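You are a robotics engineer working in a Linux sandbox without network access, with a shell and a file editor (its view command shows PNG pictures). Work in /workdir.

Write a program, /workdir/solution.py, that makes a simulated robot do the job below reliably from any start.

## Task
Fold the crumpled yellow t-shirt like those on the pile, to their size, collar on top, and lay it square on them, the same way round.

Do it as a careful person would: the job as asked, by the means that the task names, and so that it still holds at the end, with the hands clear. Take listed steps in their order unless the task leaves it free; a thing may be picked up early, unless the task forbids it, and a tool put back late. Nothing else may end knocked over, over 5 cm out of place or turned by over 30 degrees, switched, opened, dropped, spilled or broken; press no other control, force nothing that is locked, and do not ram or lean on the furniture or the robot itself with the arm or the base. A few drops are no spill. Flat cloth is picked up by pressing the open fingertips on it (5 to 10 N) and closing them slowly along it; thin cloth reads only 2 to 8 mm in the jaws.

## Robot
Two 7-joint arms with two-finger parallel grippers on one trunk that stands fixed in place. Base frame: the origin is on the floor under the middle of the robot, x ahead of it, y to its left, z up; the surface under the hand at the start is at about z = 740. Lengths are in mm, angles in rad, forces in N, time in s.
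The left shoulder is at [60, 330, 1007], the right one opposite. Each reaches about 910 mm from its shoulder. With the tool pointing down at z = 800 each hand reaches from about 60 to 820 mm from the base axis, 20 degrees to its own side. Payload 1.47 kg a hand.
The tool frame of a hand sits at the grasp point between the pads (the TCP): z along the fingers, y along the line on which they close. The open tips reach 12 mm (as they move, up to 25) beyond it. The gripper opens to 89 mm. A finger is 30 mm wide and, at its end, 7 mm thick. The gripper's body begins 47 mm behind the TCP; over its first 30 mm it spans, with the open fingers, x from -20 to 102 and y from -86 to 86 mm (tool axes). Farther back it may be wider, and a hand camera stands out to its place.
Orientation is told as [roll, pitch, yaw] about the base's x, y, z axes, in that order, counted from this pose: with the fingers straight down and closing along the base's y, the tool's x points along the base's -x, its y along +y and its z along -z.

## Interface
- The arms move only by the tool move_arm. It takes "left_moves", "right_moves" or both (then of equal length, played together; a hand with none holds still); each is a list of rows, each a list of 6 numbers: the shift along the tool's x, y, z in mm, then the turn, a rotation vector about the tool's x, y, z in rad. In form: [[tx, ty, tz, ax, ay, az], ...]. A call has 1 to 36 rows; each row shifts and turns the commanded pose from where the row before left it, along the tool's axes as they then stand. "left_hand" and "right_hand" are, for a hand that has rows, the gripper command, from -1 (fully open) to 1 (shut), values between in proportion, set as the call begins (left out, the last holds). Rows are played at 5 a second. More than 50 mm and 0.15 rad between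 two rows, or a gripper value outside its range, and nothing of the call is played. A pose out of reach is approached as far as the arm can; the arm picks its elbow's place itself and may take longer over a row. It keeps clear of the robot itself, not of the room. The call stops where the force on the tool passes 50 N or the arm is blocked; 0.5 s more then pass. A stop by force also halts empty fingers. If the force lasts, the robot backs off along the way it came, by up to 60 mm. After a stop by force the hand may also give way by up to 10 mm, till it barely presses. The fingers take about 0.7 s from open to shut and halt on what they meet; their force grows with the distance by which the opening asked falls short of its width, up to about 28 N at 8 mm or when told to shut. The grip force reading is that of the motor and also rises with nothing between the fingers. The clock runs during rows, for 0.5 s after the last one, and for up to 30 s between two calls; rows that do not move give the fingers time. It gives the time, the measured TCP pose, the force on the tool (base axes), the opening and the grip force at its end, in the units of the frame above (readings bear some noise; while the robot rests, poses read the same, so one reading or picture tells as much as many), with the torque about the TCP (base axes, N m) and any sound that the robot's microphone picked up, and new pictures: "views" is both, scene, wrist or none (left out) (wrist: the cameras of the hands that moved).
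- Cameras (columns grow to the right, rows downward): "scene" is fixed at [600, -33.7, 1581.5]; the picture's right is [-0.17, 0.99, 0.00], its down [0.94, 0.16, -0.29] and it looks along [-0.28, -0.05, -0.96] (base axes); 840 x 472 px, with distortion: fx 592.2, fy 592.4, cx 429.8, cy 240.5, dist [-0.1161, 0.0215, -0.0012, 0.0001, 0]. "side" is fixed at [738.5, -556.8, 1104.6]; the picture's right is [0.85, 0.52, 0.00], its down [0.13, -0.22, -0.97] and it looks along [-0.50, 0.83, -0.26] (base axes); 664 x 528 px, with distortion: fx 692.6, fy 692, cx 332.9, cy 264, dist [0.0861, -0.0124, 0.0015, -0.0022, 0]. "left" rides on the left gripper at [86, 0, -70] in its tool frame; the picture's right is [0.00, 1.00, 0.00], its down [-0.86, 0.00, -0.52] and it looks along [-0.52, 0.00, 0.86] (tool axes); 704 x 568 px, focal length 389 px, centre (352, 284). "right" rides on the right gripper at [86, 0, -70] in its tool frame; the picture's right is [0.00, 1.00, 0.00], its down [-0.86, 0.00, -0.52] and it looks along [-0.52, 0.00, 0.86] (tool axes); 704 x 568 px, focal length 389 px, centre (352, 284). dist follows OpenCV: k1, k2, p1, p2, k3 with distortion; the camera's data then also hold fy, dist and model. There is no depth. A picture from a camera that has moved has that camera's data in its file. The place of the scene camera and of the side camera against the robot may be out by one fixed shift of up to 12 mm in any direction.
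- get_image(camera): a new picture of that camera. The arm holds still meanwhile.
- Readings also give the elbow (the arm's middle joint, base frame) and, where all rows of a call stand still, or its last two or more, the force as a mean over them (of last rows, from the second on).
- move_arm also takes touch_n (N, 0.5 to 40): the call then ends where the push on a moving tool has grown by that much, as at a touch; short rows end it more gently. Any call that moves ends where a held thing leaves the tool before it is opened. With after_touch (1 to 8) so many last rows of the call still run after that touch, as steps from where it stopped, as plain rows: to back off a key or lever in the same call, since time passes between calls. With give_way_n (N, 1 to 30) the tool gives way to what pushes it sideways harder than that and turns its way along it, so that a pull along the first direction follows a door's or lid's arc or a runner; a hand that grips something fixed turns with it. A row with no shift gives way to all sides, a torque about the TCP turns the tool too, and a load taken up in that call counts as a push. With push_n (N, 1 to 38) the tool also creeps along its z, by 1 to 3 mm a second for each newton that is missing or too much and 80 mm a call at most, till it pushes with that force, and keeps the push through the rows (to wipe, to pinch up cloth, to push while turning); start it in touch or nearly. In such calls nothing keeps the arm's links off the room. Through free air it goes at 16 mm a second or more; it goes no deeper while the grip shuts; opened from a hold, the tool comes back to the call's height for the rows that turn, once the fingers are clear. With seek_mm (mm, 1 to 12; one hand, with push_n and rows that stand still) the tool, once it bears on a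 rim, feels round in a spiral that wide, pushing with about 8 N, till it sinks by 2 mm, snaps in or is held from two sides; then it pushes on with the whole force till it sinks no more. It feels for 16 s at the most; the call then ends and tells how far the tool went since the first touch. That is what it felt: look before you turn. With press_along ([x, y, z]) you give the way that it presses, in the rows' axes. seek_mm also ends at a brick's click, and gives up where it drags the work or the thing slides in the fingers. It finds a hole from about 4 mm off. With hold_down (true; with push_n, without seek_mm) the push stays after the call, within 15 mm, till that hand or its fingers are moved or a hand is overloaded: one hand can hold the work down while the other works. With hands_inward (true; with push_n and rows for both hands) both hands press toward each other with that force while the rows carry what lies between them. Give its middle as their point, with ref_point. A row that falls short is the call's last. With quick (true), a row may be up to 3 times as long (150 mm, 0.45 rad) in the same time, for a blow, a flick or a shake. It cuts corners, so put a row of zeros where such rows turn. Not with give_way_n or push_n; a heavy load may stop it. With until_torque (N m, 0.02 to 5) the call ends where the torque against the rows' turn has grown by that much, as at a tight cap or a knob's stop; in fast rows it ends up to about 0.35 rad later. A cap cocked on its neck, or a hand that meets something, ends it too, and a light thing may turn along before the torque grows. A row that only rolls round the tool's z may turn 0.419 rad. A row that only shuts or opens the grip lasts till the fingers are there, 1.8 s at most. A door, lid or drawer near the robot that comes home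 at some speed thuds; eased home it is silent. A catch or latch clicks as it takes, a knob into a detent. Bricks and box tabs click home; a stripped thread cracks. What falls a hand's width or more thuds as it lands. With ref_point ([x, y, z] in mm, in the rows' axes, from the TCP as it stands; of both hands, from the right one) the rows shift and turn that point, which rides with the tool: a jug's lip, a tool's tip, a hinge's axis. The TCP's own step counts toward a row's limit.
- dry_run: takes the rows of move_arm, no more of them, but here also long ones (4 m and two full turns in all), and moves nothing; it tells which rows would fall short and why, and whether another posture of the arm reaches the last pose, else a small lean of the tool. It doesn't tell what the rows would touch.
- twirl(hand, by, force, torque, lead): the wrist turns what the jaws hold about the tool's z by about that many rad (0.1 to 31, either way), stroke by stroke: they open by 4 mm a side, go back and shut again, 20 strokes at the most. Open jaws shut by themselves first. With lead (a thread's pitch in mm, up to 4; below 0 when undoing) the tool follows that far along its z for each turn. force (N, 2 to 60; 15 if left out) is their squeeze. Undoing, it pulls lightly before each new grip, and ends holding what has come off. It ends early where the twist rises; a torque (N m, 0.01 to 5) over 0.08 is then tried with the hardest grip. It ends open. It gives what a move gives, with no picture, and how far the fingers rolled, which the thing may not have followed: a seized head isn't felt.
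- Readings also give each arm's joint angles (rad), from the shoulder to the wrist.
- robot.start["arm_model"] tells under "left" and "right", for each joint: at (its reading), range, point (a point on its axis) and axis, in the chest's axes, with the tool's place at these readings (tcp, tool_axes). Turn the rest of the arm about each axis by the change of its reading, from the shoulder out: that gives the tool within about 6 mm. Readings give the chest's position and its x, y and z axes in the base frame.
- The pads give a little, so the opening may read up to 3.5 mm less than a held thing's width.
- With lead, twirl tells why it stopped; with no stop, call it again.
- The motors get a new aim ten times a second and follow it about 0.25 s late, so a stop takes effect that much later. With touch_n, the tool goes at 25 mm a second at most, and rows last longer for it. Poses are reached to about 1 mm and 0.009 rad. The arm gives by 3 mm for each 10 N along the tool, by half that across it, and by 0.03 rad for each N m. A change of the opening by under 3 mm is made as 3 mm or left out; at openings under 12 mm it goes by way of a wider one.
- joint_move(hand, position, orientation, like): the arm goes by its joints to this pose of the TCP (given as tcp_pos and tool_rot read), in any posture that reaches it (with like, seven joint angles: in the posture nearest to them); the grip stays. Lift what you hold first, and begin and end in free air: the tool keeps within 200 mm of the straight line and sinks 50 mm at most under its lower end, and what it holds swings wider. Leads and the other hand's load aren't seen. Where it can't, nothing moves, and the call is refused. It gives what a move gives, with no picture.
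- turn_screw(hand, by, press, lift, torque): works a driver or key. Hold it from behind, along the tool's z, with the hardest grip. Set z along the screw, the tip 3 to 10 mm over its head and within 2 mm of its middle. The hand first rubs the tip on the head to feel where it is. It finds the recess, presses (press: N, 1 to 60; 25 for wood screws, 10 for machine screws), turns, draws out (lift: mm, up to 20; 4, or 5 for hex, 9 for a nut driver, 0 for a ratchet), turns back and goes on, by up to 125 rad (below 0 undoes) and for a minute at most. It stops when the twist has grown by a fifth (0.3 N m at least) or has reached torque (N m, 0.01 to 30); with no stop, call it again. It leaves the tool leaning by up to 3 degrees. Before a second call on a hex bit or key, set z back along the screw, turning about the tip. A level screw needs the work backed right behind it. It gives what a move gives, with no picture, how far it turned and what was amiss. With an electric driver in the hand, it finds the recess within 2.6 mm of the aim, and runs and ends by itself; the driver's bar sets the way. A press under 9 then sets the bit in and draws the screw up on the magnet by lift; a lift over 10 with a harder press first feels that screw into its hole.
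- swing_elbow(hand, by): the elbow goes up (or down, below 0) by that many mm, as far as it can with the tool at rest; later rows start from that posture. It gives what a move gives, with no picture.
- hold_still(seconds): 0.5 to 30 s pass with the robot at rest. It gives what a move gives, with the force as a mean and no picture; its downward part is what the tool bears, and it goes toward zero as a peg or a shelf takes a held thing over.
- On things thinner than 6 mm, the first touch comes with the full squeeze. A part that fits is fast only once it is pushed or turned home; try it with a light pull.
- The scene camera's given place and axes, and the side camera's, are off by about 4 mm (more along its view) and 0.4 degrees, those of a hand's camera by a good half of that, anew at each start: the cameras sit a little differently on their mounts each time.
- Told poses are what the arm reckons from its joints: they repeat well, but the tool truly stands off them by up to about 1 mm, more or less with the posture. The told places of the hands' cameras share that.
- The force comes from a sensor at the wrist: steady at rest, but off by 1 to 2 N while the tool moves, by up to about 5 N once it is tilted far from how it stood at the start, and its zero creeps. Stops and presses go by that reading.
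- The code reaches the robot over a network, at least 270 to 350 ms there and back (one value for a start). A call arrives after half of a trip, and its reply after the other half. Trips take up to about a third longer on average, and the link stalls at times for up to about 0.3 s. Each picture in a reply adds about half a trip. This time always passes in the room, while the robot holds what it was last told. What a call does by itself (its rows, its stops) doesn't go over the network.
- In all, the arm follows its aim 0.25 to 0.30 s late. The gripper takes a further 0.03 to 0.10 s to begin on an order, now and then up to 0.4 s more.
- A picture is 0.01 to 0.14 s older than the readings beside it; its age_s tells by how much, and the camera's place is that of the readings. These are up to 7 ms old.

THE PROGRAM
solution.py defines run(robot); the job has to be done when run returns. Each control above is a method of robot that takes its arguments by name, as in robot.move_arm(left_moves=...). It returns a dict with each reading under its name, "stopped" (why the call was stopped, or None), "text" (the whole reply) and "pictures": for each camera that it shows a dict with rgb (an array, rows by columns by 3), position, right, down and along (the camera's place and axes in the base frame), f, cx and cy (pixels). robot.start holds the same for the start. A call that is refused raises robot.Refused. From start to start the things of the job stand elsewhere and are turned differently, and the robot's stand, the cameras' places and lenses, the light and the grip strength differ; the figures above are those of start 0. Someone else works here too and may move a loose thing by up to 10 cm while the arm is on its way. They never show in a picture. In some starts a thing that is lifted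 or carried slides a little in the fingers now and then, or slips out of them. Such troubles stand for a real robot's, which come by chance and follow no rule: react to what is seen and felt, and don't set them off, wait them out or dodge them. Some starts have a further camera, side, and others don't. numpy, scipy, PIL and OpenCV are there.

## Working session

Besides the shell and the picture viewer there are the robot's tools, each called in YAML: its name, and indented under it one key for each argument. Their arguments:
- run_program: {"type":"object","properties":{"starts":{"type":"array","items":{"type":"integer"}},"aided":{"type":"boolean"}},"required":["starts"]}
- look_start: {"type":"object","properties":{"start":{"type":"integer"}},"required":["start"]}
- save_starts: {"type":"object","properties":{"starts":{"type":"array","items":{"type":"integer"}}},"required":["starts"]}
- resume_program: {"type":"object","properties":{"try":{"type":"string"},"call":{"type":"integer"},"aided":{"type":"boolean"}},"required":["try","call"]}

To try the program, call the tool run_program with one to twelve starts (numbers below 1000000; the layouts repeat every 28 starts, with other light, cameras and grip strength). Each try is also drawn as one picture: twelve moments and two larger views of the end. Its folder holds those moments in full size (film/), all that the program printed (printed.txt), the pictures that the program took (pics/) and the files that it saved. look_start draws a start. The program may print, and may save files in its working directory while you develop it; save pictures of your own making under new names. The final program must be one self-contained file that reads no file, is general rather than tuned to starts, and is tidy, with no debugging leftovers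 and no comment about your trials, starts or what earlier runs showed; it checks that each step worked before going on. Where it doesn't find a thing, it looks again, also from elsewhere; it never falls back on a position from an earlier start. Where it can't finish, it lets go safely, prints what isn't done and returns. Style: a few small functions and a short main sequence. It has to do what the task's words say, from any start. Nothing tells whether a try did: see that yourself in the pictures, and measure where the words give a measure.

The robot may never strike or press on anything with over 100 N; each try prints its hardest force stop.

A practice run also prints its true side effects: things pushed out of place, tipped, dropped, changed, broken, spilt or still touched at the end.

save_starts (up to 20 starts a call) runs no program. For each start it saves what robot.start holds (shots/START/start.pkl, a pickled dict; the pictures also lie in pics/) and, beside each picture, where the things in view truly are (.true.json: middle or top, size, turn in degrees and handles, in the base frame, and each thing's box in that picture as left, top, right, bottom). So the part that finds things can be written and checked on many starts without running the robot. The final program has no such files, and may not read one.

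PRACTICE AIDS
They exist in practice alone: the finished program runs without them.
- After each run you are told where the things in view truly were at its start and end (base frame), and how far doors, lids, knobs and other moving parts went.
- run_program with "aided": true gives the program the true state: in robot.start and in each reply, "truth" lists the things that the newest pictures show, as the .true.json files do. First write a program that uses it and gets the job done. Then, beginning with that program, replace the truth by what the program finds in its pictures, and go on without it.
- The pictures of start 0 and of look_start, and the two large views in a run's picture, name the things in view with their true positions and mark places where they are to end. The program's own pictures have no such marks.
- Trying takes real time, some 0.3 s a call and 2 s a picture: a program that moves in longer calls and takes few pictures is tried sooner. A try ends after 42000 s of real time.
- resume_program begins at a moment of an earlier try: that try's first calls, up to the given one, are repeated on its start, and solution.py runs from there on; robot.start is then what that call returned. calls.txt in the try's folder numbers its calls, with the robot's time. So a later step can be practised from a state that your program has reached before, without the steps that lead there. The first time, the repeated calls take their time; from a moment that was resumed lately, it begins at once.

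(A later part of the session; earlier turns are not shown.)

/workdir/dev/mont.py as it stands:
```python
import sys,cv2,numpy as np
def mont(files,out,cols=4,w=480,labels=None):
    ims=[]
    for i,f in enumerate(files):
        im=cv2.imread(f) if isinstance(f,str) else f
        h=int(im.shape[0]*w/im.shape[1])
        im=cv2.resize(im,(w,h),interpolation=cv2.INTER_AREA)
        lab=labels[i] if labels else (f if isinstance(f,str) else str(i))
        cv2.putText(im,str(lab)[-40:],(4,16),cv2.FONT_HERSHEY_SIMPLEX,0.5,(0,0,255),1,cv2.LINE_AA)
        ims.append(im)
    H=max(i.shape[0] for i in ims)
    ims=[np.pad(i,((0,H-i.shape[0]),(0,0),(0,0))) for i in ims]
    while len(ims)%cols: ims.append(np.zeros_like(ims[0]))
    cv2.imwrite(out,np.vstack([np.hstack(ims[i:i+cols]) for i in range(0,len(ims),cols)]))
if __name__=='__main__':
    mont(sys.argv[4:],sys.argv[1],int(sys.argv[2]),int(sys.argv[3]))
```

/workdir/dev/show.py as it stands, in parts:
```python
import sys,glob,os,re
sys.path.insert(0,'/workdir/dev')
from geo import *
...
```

```bash
cd /workdir && cmp solution.py dev/final_046.py && echo same; grep -n "PILE" dev/show.py | head; python3 dev/judge.py 047 502088:502,-488,-87 631067:498,-542,-87; for s in 483000 860428; do echo $s; wc -l runs/047_start$s/calls.txt; ls runs/047_start$s runs/047_start$s/film | head -40; done
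```

```text
same
28:    px,py=PILE[st]; x=(px-290,px+370); y=(py-130,py+800)
35:PILE={0:(491,-438),1:(491,-338),2:(541,-338),3:(491,-538),4:(541,-488),5:(491,-338),6:(541,-338),7:(441,-88),8:(491,-438),9:(441,-488),10:(491,-638),11:(491,-438),12:(441,-338),13:(591,-438),14:(491,-238),15:(491,-438),16:(541,-388),17:(441,-388),18:(491,-638),19:(491,-438),20:(491,-488),21:(441,-188),22:(441,-288),23:(591,-538),24:(441,-388),25:(491,-438),26:(591,-438),27:(641,-288)}
377693 L1 edges(near,right,far,left) [1 0 2 0] size 213 x 245 fill 0.91 ang -1.0 stick [6 9 6 1]
483000 L0 edges(near,right,far,left) [-1  6 -2 -4] size 215 x 239 fill 0.92 ang -1.0 stick [2 7 7 5]
502088 L20 edges(near,right,far,left) [-10   3   7  -1] size 216 x 241 fill 0.92 ang -0.3 stick [3 9 4 2]
631067 L3 edges(near,right,far,left) [ 4 -6 -7 -2] size 207 x 239 fill 0.90 ang -1.9 stick [3 5 9 5]
706070 L22 edges(near,right,far,left) [ 8  4  0 -5] size 211 x 251 fill 0.92 ang -1.0 stick [3 9 7 2]
828728 L12 edges(near,right,far,left) [4 8 2 4] size 225 x 249 fill 0.92 ang -1.0 stick [5 7 6 2]
860428 L16 edges(near,right,far,left) [ -9 -14   6  12] size 212 x 241 fill 0.91 ang 0.1 stick [4 6 5 4]
892069 L17 edges(near,right,far,left) [ 1 -2 -2  3] size 213 x 242 fill 0.91 ang -1.0 stick [3 7 7 7]
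901658 L2 edges(near,right,far,left) [ 3  2 -2 -4] size 211 x 245 fill 0.91 ang -1.0 stick [ 2  4 13  3]
97417 L5 edges(near,right,far,left) [-1 -8  6  6] size 211 x 249 fill 0.90 ang -1.0 stick [5 7 7 3]
483000
148 runs/047_start483000/calls.txt
runs/047_start483000:
calls.txt
film
film.png
pics
printed.txt
solution.py

runs/047_start483000/film:
00_0s.png
01_26s.png
02_45s.png
03_76s.png
04_98s.png
05_117s.png
06_144s.png
07_176s.png
08_209s.png
09_260s.png
10_312s.png
11_350s.png
860428
145 runs/047_start860428/calls.txt
runs/047_start860428:
calls.txt
film
film.png
pics
printed.txt
solution.py

runs/047_start860428/film:
00_0s.png
01_19s.png
02_45s.png
03_65s.png
04_85s.png
05_112s.png
06_136s.png
07_170s.png
08_203s.png
09_243s.png
10_292s.png
11_344s.png
```

View /tmp/f.png

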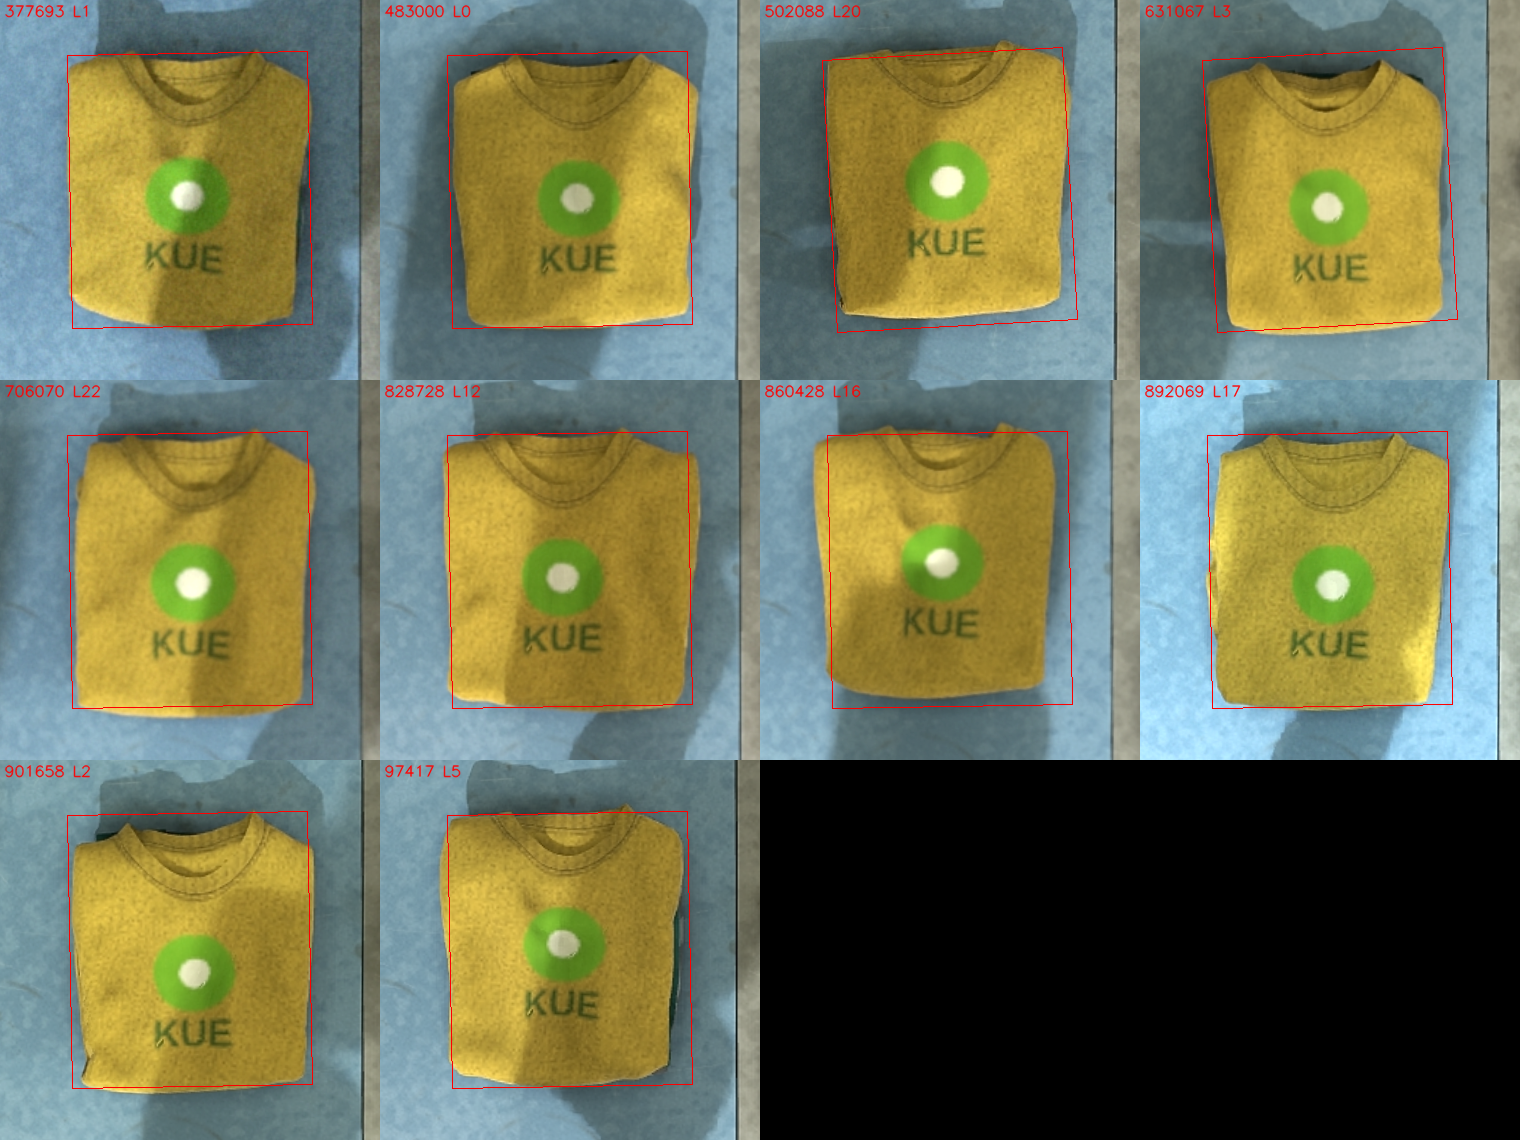

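```bash
cd /workdir && cat > /tmp/side.py <<'E'
import glob,cv2,numpy as np,sys
sys.path.insert(0,'/workdir/dev')
from show import *
ims=[]
for d in sorted(glob.glob('/workdir/runs/046_*'))+sorted(glob.glob('/workdir/runs/047_*')):
    f=sorted(glob.glob(d+'/pics/*_left.png'))[-1]
    im=cv2.imread(f); b,g,r=np.moveaxis(im.astype(float)+6,-1,0)
    m=((np.log(r)+np.log(g))/2-np.log(b)>0.6).astype(np.uint8)
    n,l,s,c=cv2.connectedComponentsWithStats(m); k=1+np.argmax(s[1:,4]); cx,cy=c[k]
    w=max(s[k,2],s[k,3])*0.72
    M=np.float32([[150/w,0,150-cx*150/w],[0,150/w,120-cy*150/w]])
    o=cv2.warpAffine(im,M,(300,260),flags=cv2.INTER_CUBIC)
    cv2.putText(o,d.split('start')[1],(3,14),0,0.5,(0,0,255),1); ims.append(o)
while len(ims)%6: ims.append(np.zeros_like(ims[0]))
cv2.imwrite('/tmp/side.png',np.vstack([np.hstack(ims[i:i+6]) for i in range(0,len(ims),6)]))
E
python3 /tmp/side.py
```

```text
(no output)
```

View /tmp/side.png

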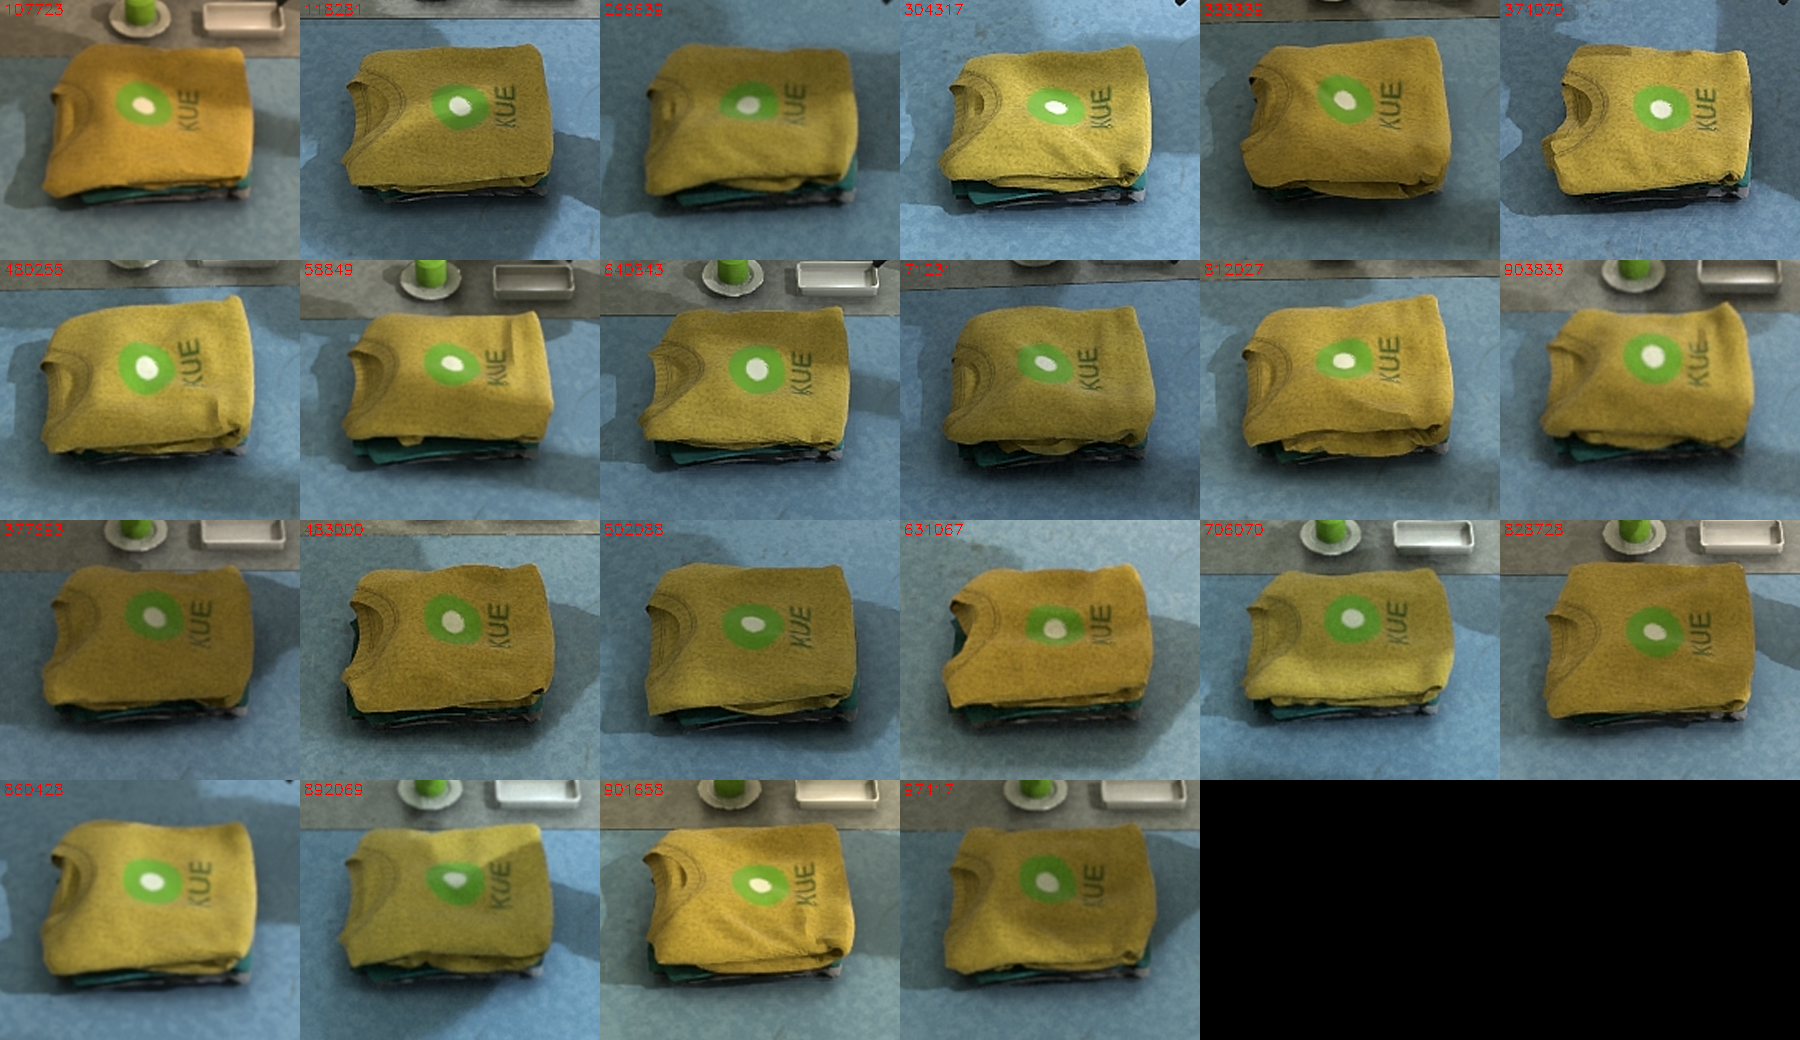

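View /workdir/runs/047_start502088/film.png

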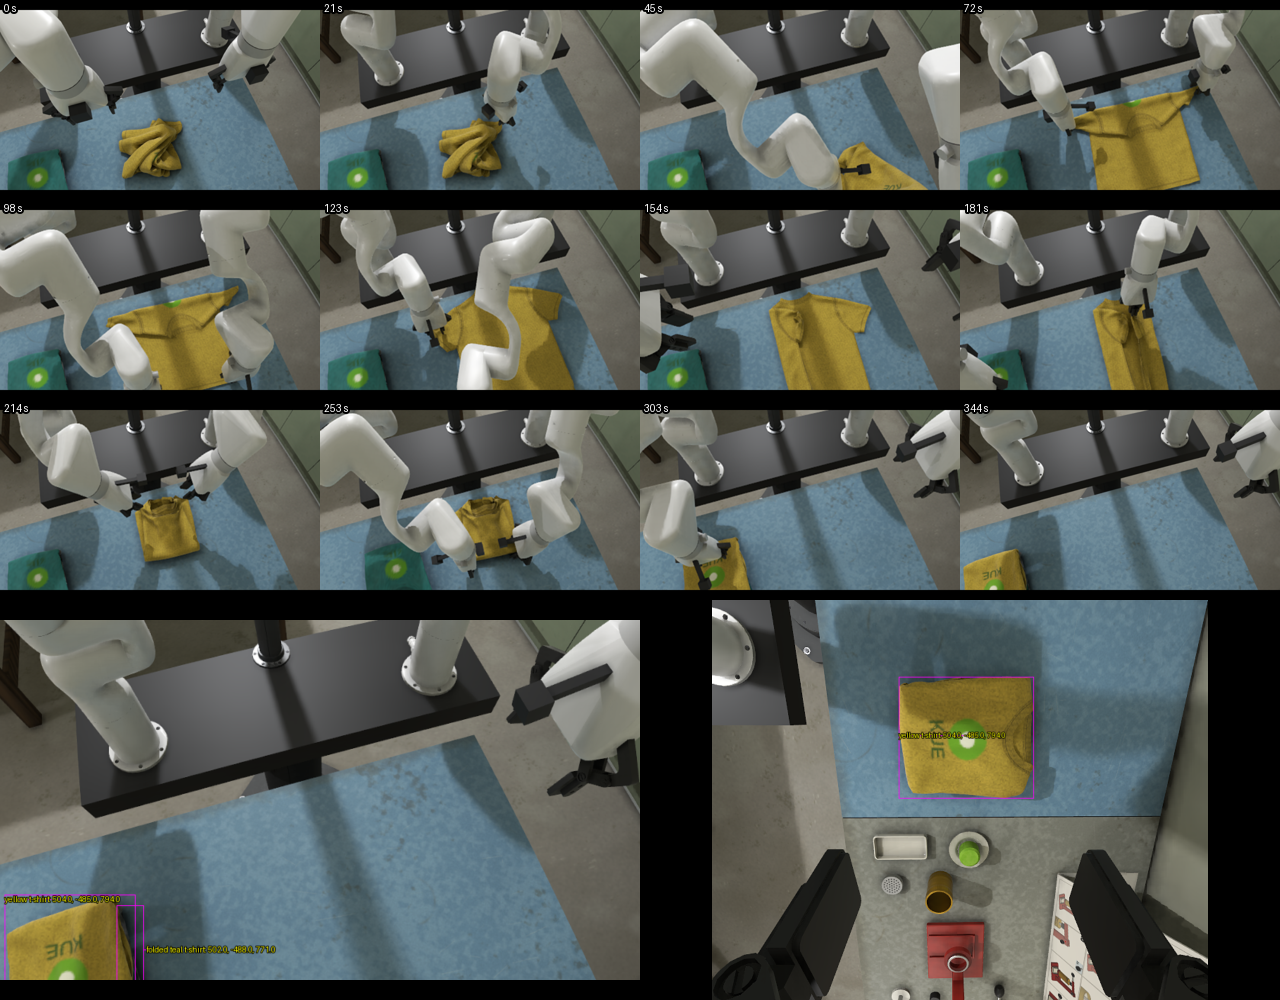

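```bash
cd /workdir
python3 - <<'E'
import glob,random
used={int(d.split('start')[1].split('_')[0]) for d in glob.glob('/workdir/runs/*start*') if d.split('start')[1].split('_')[0].isdigit()}
done={int(d.split('start')[1])%28 for d in glob.glob('/workdir/runs/04[67]_*')}
out=[]
for L in sorted(set(range(28))-done):
    while True:
        s=random.randrange(1000,35000)*28+L
        if s not in used: break
    out.append(s)
print(out,[s%28 for s in out])
E
```

```text
[68632, 530242, 804196, 964190, 793419, 286034, 147435, 831423, 259080, 515393, 798950] [4, 6, 8, 10, 11, 14, 15, 19, 24, 25, 26]
```

run_program:
  starts: [68632,530242,804196,964190,793419,286034,147435,831423,259080,515393,798950]

```text
start 68632: the program ran to its end; ended at 372 s after 156 calls; force stops 0; side effects: none; picture: runs/048_start68632/film.png
truly, at the start (base frame, mm): yellow t-shirt middle [522.0, -3.0, 766.0], its own corners (two of the hem, then the upper outer ends) [[470.0, -31.0, 746.0], [492.0, 18.0, 742.0], [535.0, -35.0, 741.0], [507.0, 143.0, 747.0]], the middle of its top edge [559.0, 40.0, 742.0], 20% lying open; folded teal t-shirt middle [541.0, -488.0, 771.0], turned -89.0 degrees; folded grey t-shirt middle [539.0, -496.0, 750.0], turned -91.0 degrees
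truly, at the end (base frame, mm): yellow t-shirt middle [547.0, -479.0, 795.0], its own corners (two of the hem, then the upper outer ends) [[664.0, -451.0, 790.0], [635.0, -519.0, 797.0], [605.0, -484.0, 798.0], [606.0, -423.0, 801.0]], the middle of its top edge [672.0, -463.0, 791.0], 27% lying open; folded teal t-shirt middle [551.0, -482.0, 771.0], turned -86.0 degrees
The shirt lies folded on the pile.

start 530242: the program ran to its end; ended at 324 s after 132 calls; force stops 0; side effects: none; picture: runs/048_start530242/film.png
truly, at the start (base frame, mm): yellow t-shirt middle [533.0, 54.0, 766.0], its own corners (two of the hem, then the upper outer ends) [[479.0, 29.0, 746.0], [504.0, 77.0, 742.0], [544.0, 21.0, 741.0], [526.0, 200.0, 747.0]], the middle of its top edge [572.0, 94.0, 742.0], 21% lying open; folded teal t-shirt middle [541.0, -338.0, 771.0], turned -89.0 degrees; folded grey t-shirt middle [539.0, -346.0, 750.0], turned -91.0 degrees
truly, at the end (base frame, mm): yellow t-shirt middle [540.0, -331.0, 793.0], its own corners (two of the hem, then the upper outer ends) [[621.0, -295.0, 797.0], [631.0, -367.0, 798.0], [592.0, -348.0, 794.0], [592.0, -331.0, 788.0]], the middle of its top edge [660.0, -338.0, 781.0], 28% lying open
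The shirt lies folded on the pile.

start 804196: the program ran to its end; ended at 336 s after 143 calls; force stops 0; side effects: none; picture: runs/048_start804196/film.png
truly, at the start (base frame, mm): yellow t-shirt middle [483.0, -25.0, 766.0], its own corners (two of the hem, then the upper outer ends) [[427.0, -44.0, 746.0], [456.0, 0.0, 742.0], [491.0, -59.0, 741.0], [492.0, 120.0, 747.0]], the middle of its top edge [526.0, 10.0, 742.0], 20% lying open; folded teal t-shirt middle [491.0, -438.0, 771.0], turned -89.0 degrees; folded grey t-shirt middle [489.0, -446.0, 750.0], turned -91.0 degrees
truly, at the end (base frame, mm): yellow t-shirt middle [489.0, -429.0, 793.0], its own corners (two of the hem, then the upper outer ends) [[593.0, -384.0, 785.0], [603.0, -462.0, 786.0], [543.0, -414.0, 795.0], [549.0, -412.0, 792.0]], the middle of its top edge [609.0, -427.0, 783.0], 27% lying open
The shirt lies folded on the pile.

start 964190: the program ran to its end; ended at 389 s after 155 calls; force stops 0; side effects: none; picture: runs/048_start964190/film.png
truly, at the start (base frame, mm): yellow t-shirt middle [554.0, -242.0, 766.0], its own corners (two of the hem, then the upper outer ends) [[500.0, -268.0, 746.0], [524.0, -219.0, 742.0], [565.0, -275.0, 741.0], [545.0, -96.0, 747.0]], the middle of its top edge [592.0, -201.0, 742.0], 20% lying open; folded teal t-shirt middle [491.0, -638.0, 771.0], turned -89.0 degrees; folded grey t-shirt middle [489.0, -646.0, 750.0], turned -91.0 degrees
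truly, at the end (base frame, mm): yellow t-shirt middle [493.0, -643.0, 794.0], its own corners (two of the hem, then the upper outer ends) [[588.0, -618.0, 787.0], [591.0, -669.0, 786.0], [548.0, -643.0, 787.0], [527.0, -633.0, 792.0]], the middle of its top edge [617.0, -650.0, 783.0], 27% lying open; folded teal t-shirt middle [502.0, -644.0, 771.0], turned -86.0 degrees
The shirt lies folded on the pile.

start 793419: the program ran to its end; ended at 339 s after 151 calls; force stops 0; side effects: none; picture: runs/048_start793419/film.png
truly, at the start (base frame, mm): yellow t-shirt middle [583.0, -15.0, 766.0], its own corners (two of the hem, then the upper outer ends) [[525.0, -28.0, 746.0], [559.0, 13.0, 742.0], [588.0, -49.0, 741.0], [606.0, 130.0, 747.0]], the middle of its top edge [629.0, 17.0, 742.0], 20% lying open; folded teal t-shirt middle [491.0, -438.0, 771.0], turned -89.0 degrees; folded grey t-shirt middle [489.0, -446.0, 750.0], turned -91.0 degrees
truly, at the end (base frame, mm): yellow t-shirt middle [499.0, -440.0, 794.0], its own corners (two of the hem, then the upper outer ends) [[600.0, -373.0, 787.0], [599.0, -504.0, 785.0], [542.0, -425.0, 798.0], [554.0, -431.0, 792.0]], the middle of its top edge [623.0, -443.0, 778.0], 28% lying open
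The shirt lies folded on the pile.

start 286034: the program ran to its end; ended at 324 s after 133 calls; force stops 0; side effects: none; picture: runs/048_start286034/film.png
truly, at the start (base frame, mm): yellow t-shirt middle [471.0, 208.0, 766.0], its own corners (two of the hem, then the upper outer ends) [[423.0, 174.0, 746.0], [438.0, 225.0, 742.0], [488.0, 178.0, 741.0], [438.0, 350.0, 747.0]], the middle of its top edge [502.0, 255.0, 742.0], 21% lying open; folded teal t-shirt middle [491.0, -238.0, 771.0], turned -89.0 degrees; folded grey t-shirt middle [489.0, -246.0, 750.0], turned -91.0 degrees
truly, at the end (base frame, mm): yellow t-shirt middle [478.0, -235.0, 794.0], its own corners (two of the hem, then the upper outer ends) [[587.0, -174.0, 785.0], [588.0, -287.0, 785.0], [541.0, -242.0, 789.0], [515.0, -223.0, 791.0]], the middle of its top edge [598.0, -235.0, 783.0], 27% lying open
The shirt lies folded on the pile.

start 147435: the program ran to its end; ended at 365 s after 148 calls; force stops 0; side effects: none; picture: runs/048_start147435/film.png
truly, at the start (base frame, mm): yellow t-shirt middle [520.0, -47.0, 766.0], its own corners (two of the hem, then the upper outer ends) [[472.0, -83.0, 746.0], [486.0, -31.0, 742.0], [538.0, -76.0, 741.0], [480.0, 94.0, 747.0]], the middle of its top edge [548.0, 1.0, 742.0], 20% lying open; folded teal t-shirt middle [491.0, -438.0, 771.0], turned -89.0 degrees; folded grey t-shirt middle [489.0, -446.0, 750.0], turned -91.0 degrees
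truly, at the end (base frame, mm): yellow t-shirt middle [488.0, -435.0, 795.0], its own corners (two of the hem, then the upper outer ends) [[598.0, -386.0, 787.0], [593.0, -459.0, 785.0], [544.0, -393.0, 802.0], [520.0, -447.0, 794.0]], the middle of its top edge [602.0, -446.0, 783.0], 26% lying open
The shirt lies folded on the pile.

start 831423: the program ran to its end; ended at 354 s after 152 calls; force stops 0; side effects: none; picture: runs/048_start831423/film.png
truly, at the start (base frame, mm): yellow t-shirt middle [462.0, -10.0, 766.0], its own corners (two of the hem, then the upper outer ends) [[418.0, -50.0, 746.0], [427.0, 3.0, 742.0], [483.0, -38.0, 741.0], [412.0, 127.0, 747.0]], the middle of its top edge [487.0, 40.0, 742.0], 21% lying open
truly, at the end (base frame, mm): yellow t-shirt middle [493.0, -429.0, 794.0], its own corners (two of the hem, then the upper outer ends) [[577.0, -399.0, 783.0], [575.0, -474.0, 783.0], [554.0, -406.0, 789.0], [541.0, -386.0, 796.0]], the middle of its top edge [614.0, -431.0, 782.0], 27% lying open
The shirt lies folded on the pile.

start 259080: the program ran to its end; ended at 298 s after 128 calls; force stops 0; side effects: none; picture: runs/048_start259080/film.png
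truly, at the start (base frame, mm): yellow t-shirt middle [508.0, 65.0, 766.0], its own corners (two of the hem, then the upper outer ends) [[448.0, 66.0, 746.0], [492.0, 98.0, 742.0], [503.0, 30.0, 741.0], [566.0, 199.0, 747.0]], the middle of its top edge [560.0, 83.0, 742.0], 20% lying open; folded teal t-shirt middle [441.0, -388.0, 771.0], turned -89.0 degrees
truly, at the end (base frame, mm): yellow t-shirt middle [438.0, -385.0, 793.0], its own corners (two of the hem, then the upper outer ends) [[552.0, -333.0, 784.0], [538.0, -425.0, 791.0], [474.0, -354.0, 794.0], [483.0, -392.0, 788.0]], the middle of its top edge [561.0, -387.0, 781.0], 27% lying open
The shirt lies folded on the pile.

start 515393: the program ran to its end; ended at 394 s after 162 calls; force stops 0; side effects: none; picture: runs/048_start515393/film.png
truly, at the start (base frame, mm): yellow t-shirt middle [473.0, -4.0, 766.0], its own corners (two of the hem, then the upper outer ends) [[413.0, -3.0, 746.0], [456.0, 29.0, 742.0], [469.0, -39.0, 741.0], [530.0, 130.0, 747.0]], the middle of its top edge [525.0, 15.0, 742.0], 20% lying open
truly, at the end (base frame, mm): yellow t-shirt middle [484.0, -428.0, 794.0], its own corners (two of the hem, then the upper outer ends) [[599.0, -339.0, 783.0], [576.0, -487.0, 794.0], [522.0, -452.0, 787.0], [534.0, -419.0, 786.0]], the middle of its top edge [599.0, -418.0, 785.0], 28% lying open
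The shirt lies folded on the pile.

start 798950: the program ran to its end; ended at 363 s after 153 calls; force stops 0; side effects: none; picture: runs/048_start798950/film.png
truly, at the start (base frame, mm): yellow t-shirt middle [594.0, -13.0, 766.0], its own corners (two of the hem, then the upper outer ends) [[535.0, -14.0, 746.0], [577.0, 19.0, 742.0], [591.0, -48.0, 741.0], [647.0, 123.0, 747.0]], the middle of its top edge [646.0, 8.0, 742.0], 20% lying open
truly, at the end (base frame, mm): yellow t-shirt middle [604.0, -445.0, 793.0], its own corners (two of the hem, then the upper outer ends) [[709.0, -383.0, 790.0], [697.0, -493.0, 797.0], [662.0, -505.0, 796.0], [652.0, -431.0, 790.0]], the middle of its top edge [729.0, -439.0, 779.0], 29% lying open; folded teal t-shirt middle [605.0, -442.0, 771.0], turned -87.0 degrees
The shirt lies folded on the pile.
```

```bash
cd /workdir && python3 dev/judge.py 048 68632:551,-482,-86 964190:502,-644,-86 798950:605,-442,-87 && sed -i "s#sorted(glob.glob('/workdir/runs/046_\*'))+sorted(glob.glob('/workdir/runs/047_\*'))#sorted(glob.glob('/workdir/runs/048_*'))#" /tmp/side.py && python3 /tmp/side.py && cmp solution.py dev/final_046.py && cmp solution.py runs/048_start68632/solution.py && echo same
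```

```text
147435 L15 edges(near,right,far,left) [-1 -6 -2  4] size 212 x 240 fill 0.91 ang -1.0 stick [3 6 8 6]
259080 L24 edges(near,right,far,left) [-7  0  4 -4] size 209 x 241 fill 0.92 ang -1.0 stick [2 7 7 1]
286034 L14 edges(near,right,far,left) [11 -2 -8 -3] size 207 x 247 fill 0.91 ang -1.0 stick [ 3  8 10  1]
515393 L25 edges(near,right,far,left) [ 5 -9  0 18] size 227 x 244 fill 0.89 ang -3.4 stick [ 4  5 13  5]
530242 L6 edges(near,right,far,left) [-7 -4  4 12] size 221 x 241 fill 0.91 ang -1.0 stick [2 8 7 3]
68632 L4 edges(near,right,far,left) [ 0 -3  3  1] size 208 x 247 fill 0.91 ang -4.0 stick [ 5 10  6  3]
793419 L11 edges(near,right,far,left) [-15  10  14  -3] size 224 x 241 fill 0.91 ang 3.1 stick [3 6 7 6]
798950 L26 edges(near,right,far,left) [ 1  5  2 -1] size 217 x 246 fill 0.93 ang -1.7 stick [5 3 5 5]
804196 L8 edges(near,right,far,left) [-4 -4  6  5] size 216 x 244 fill 0.91 ang 1.9 stick [ 3  6 10  3]
831423 L19 edges(near,right,far,left) [-12  -4  12   5] size 215 x 243 fill 0.91 ang -1.0 stick [2 8 8 4]
964190 L10 edges(near,right,far,left) [ 2 -1  2 -6] size 205 x 250 fill 0.92 ang -2.1 stick [5 3 9 3]
same
```

View /tmp/f.png

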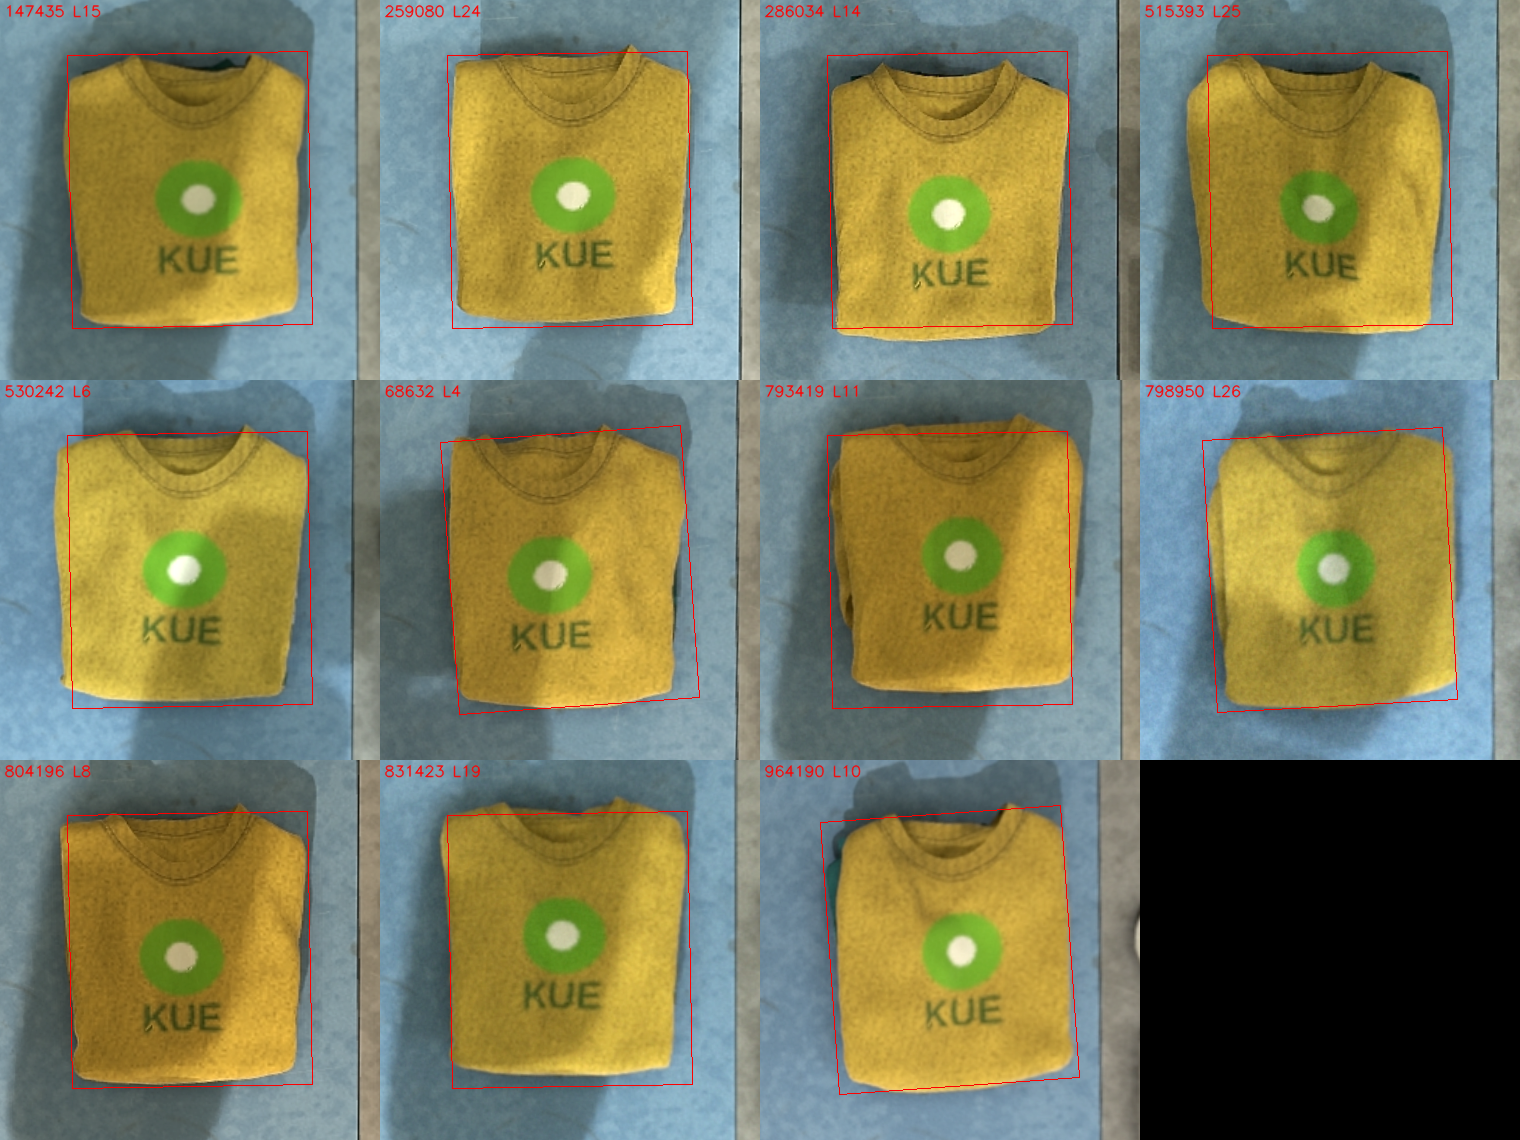

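View /tmp/side.png

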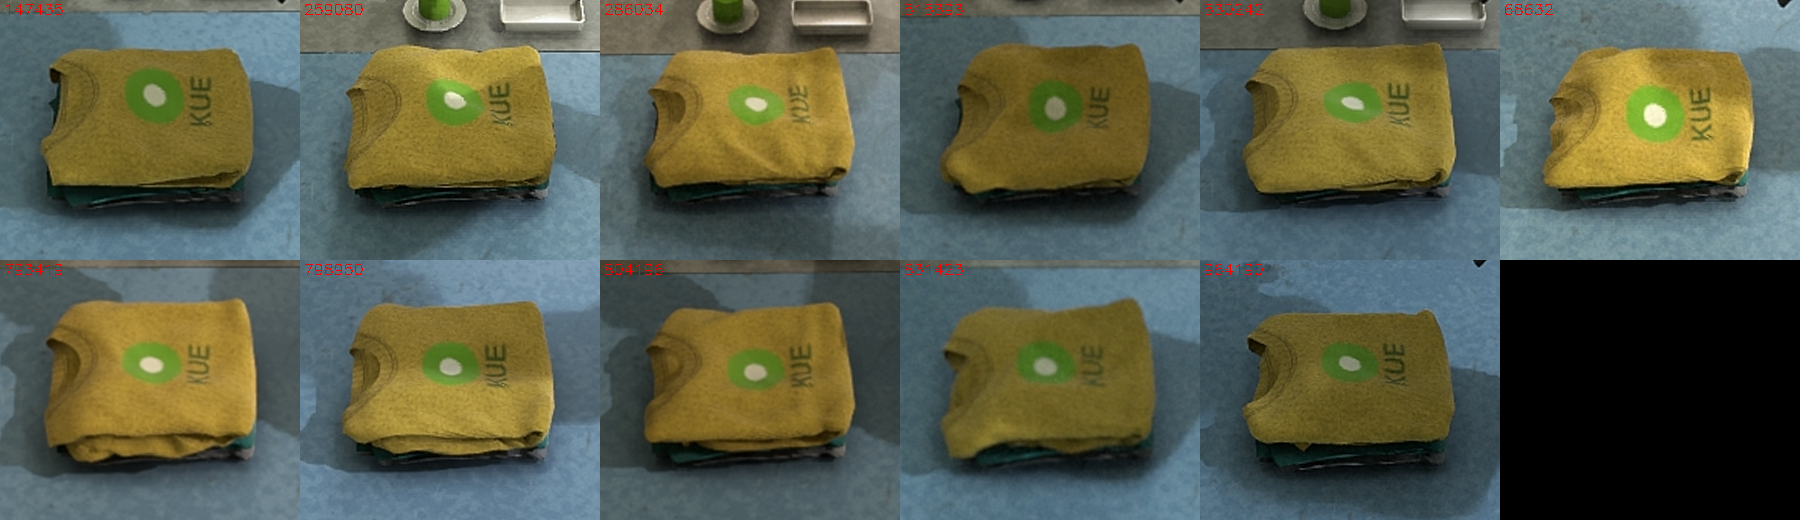

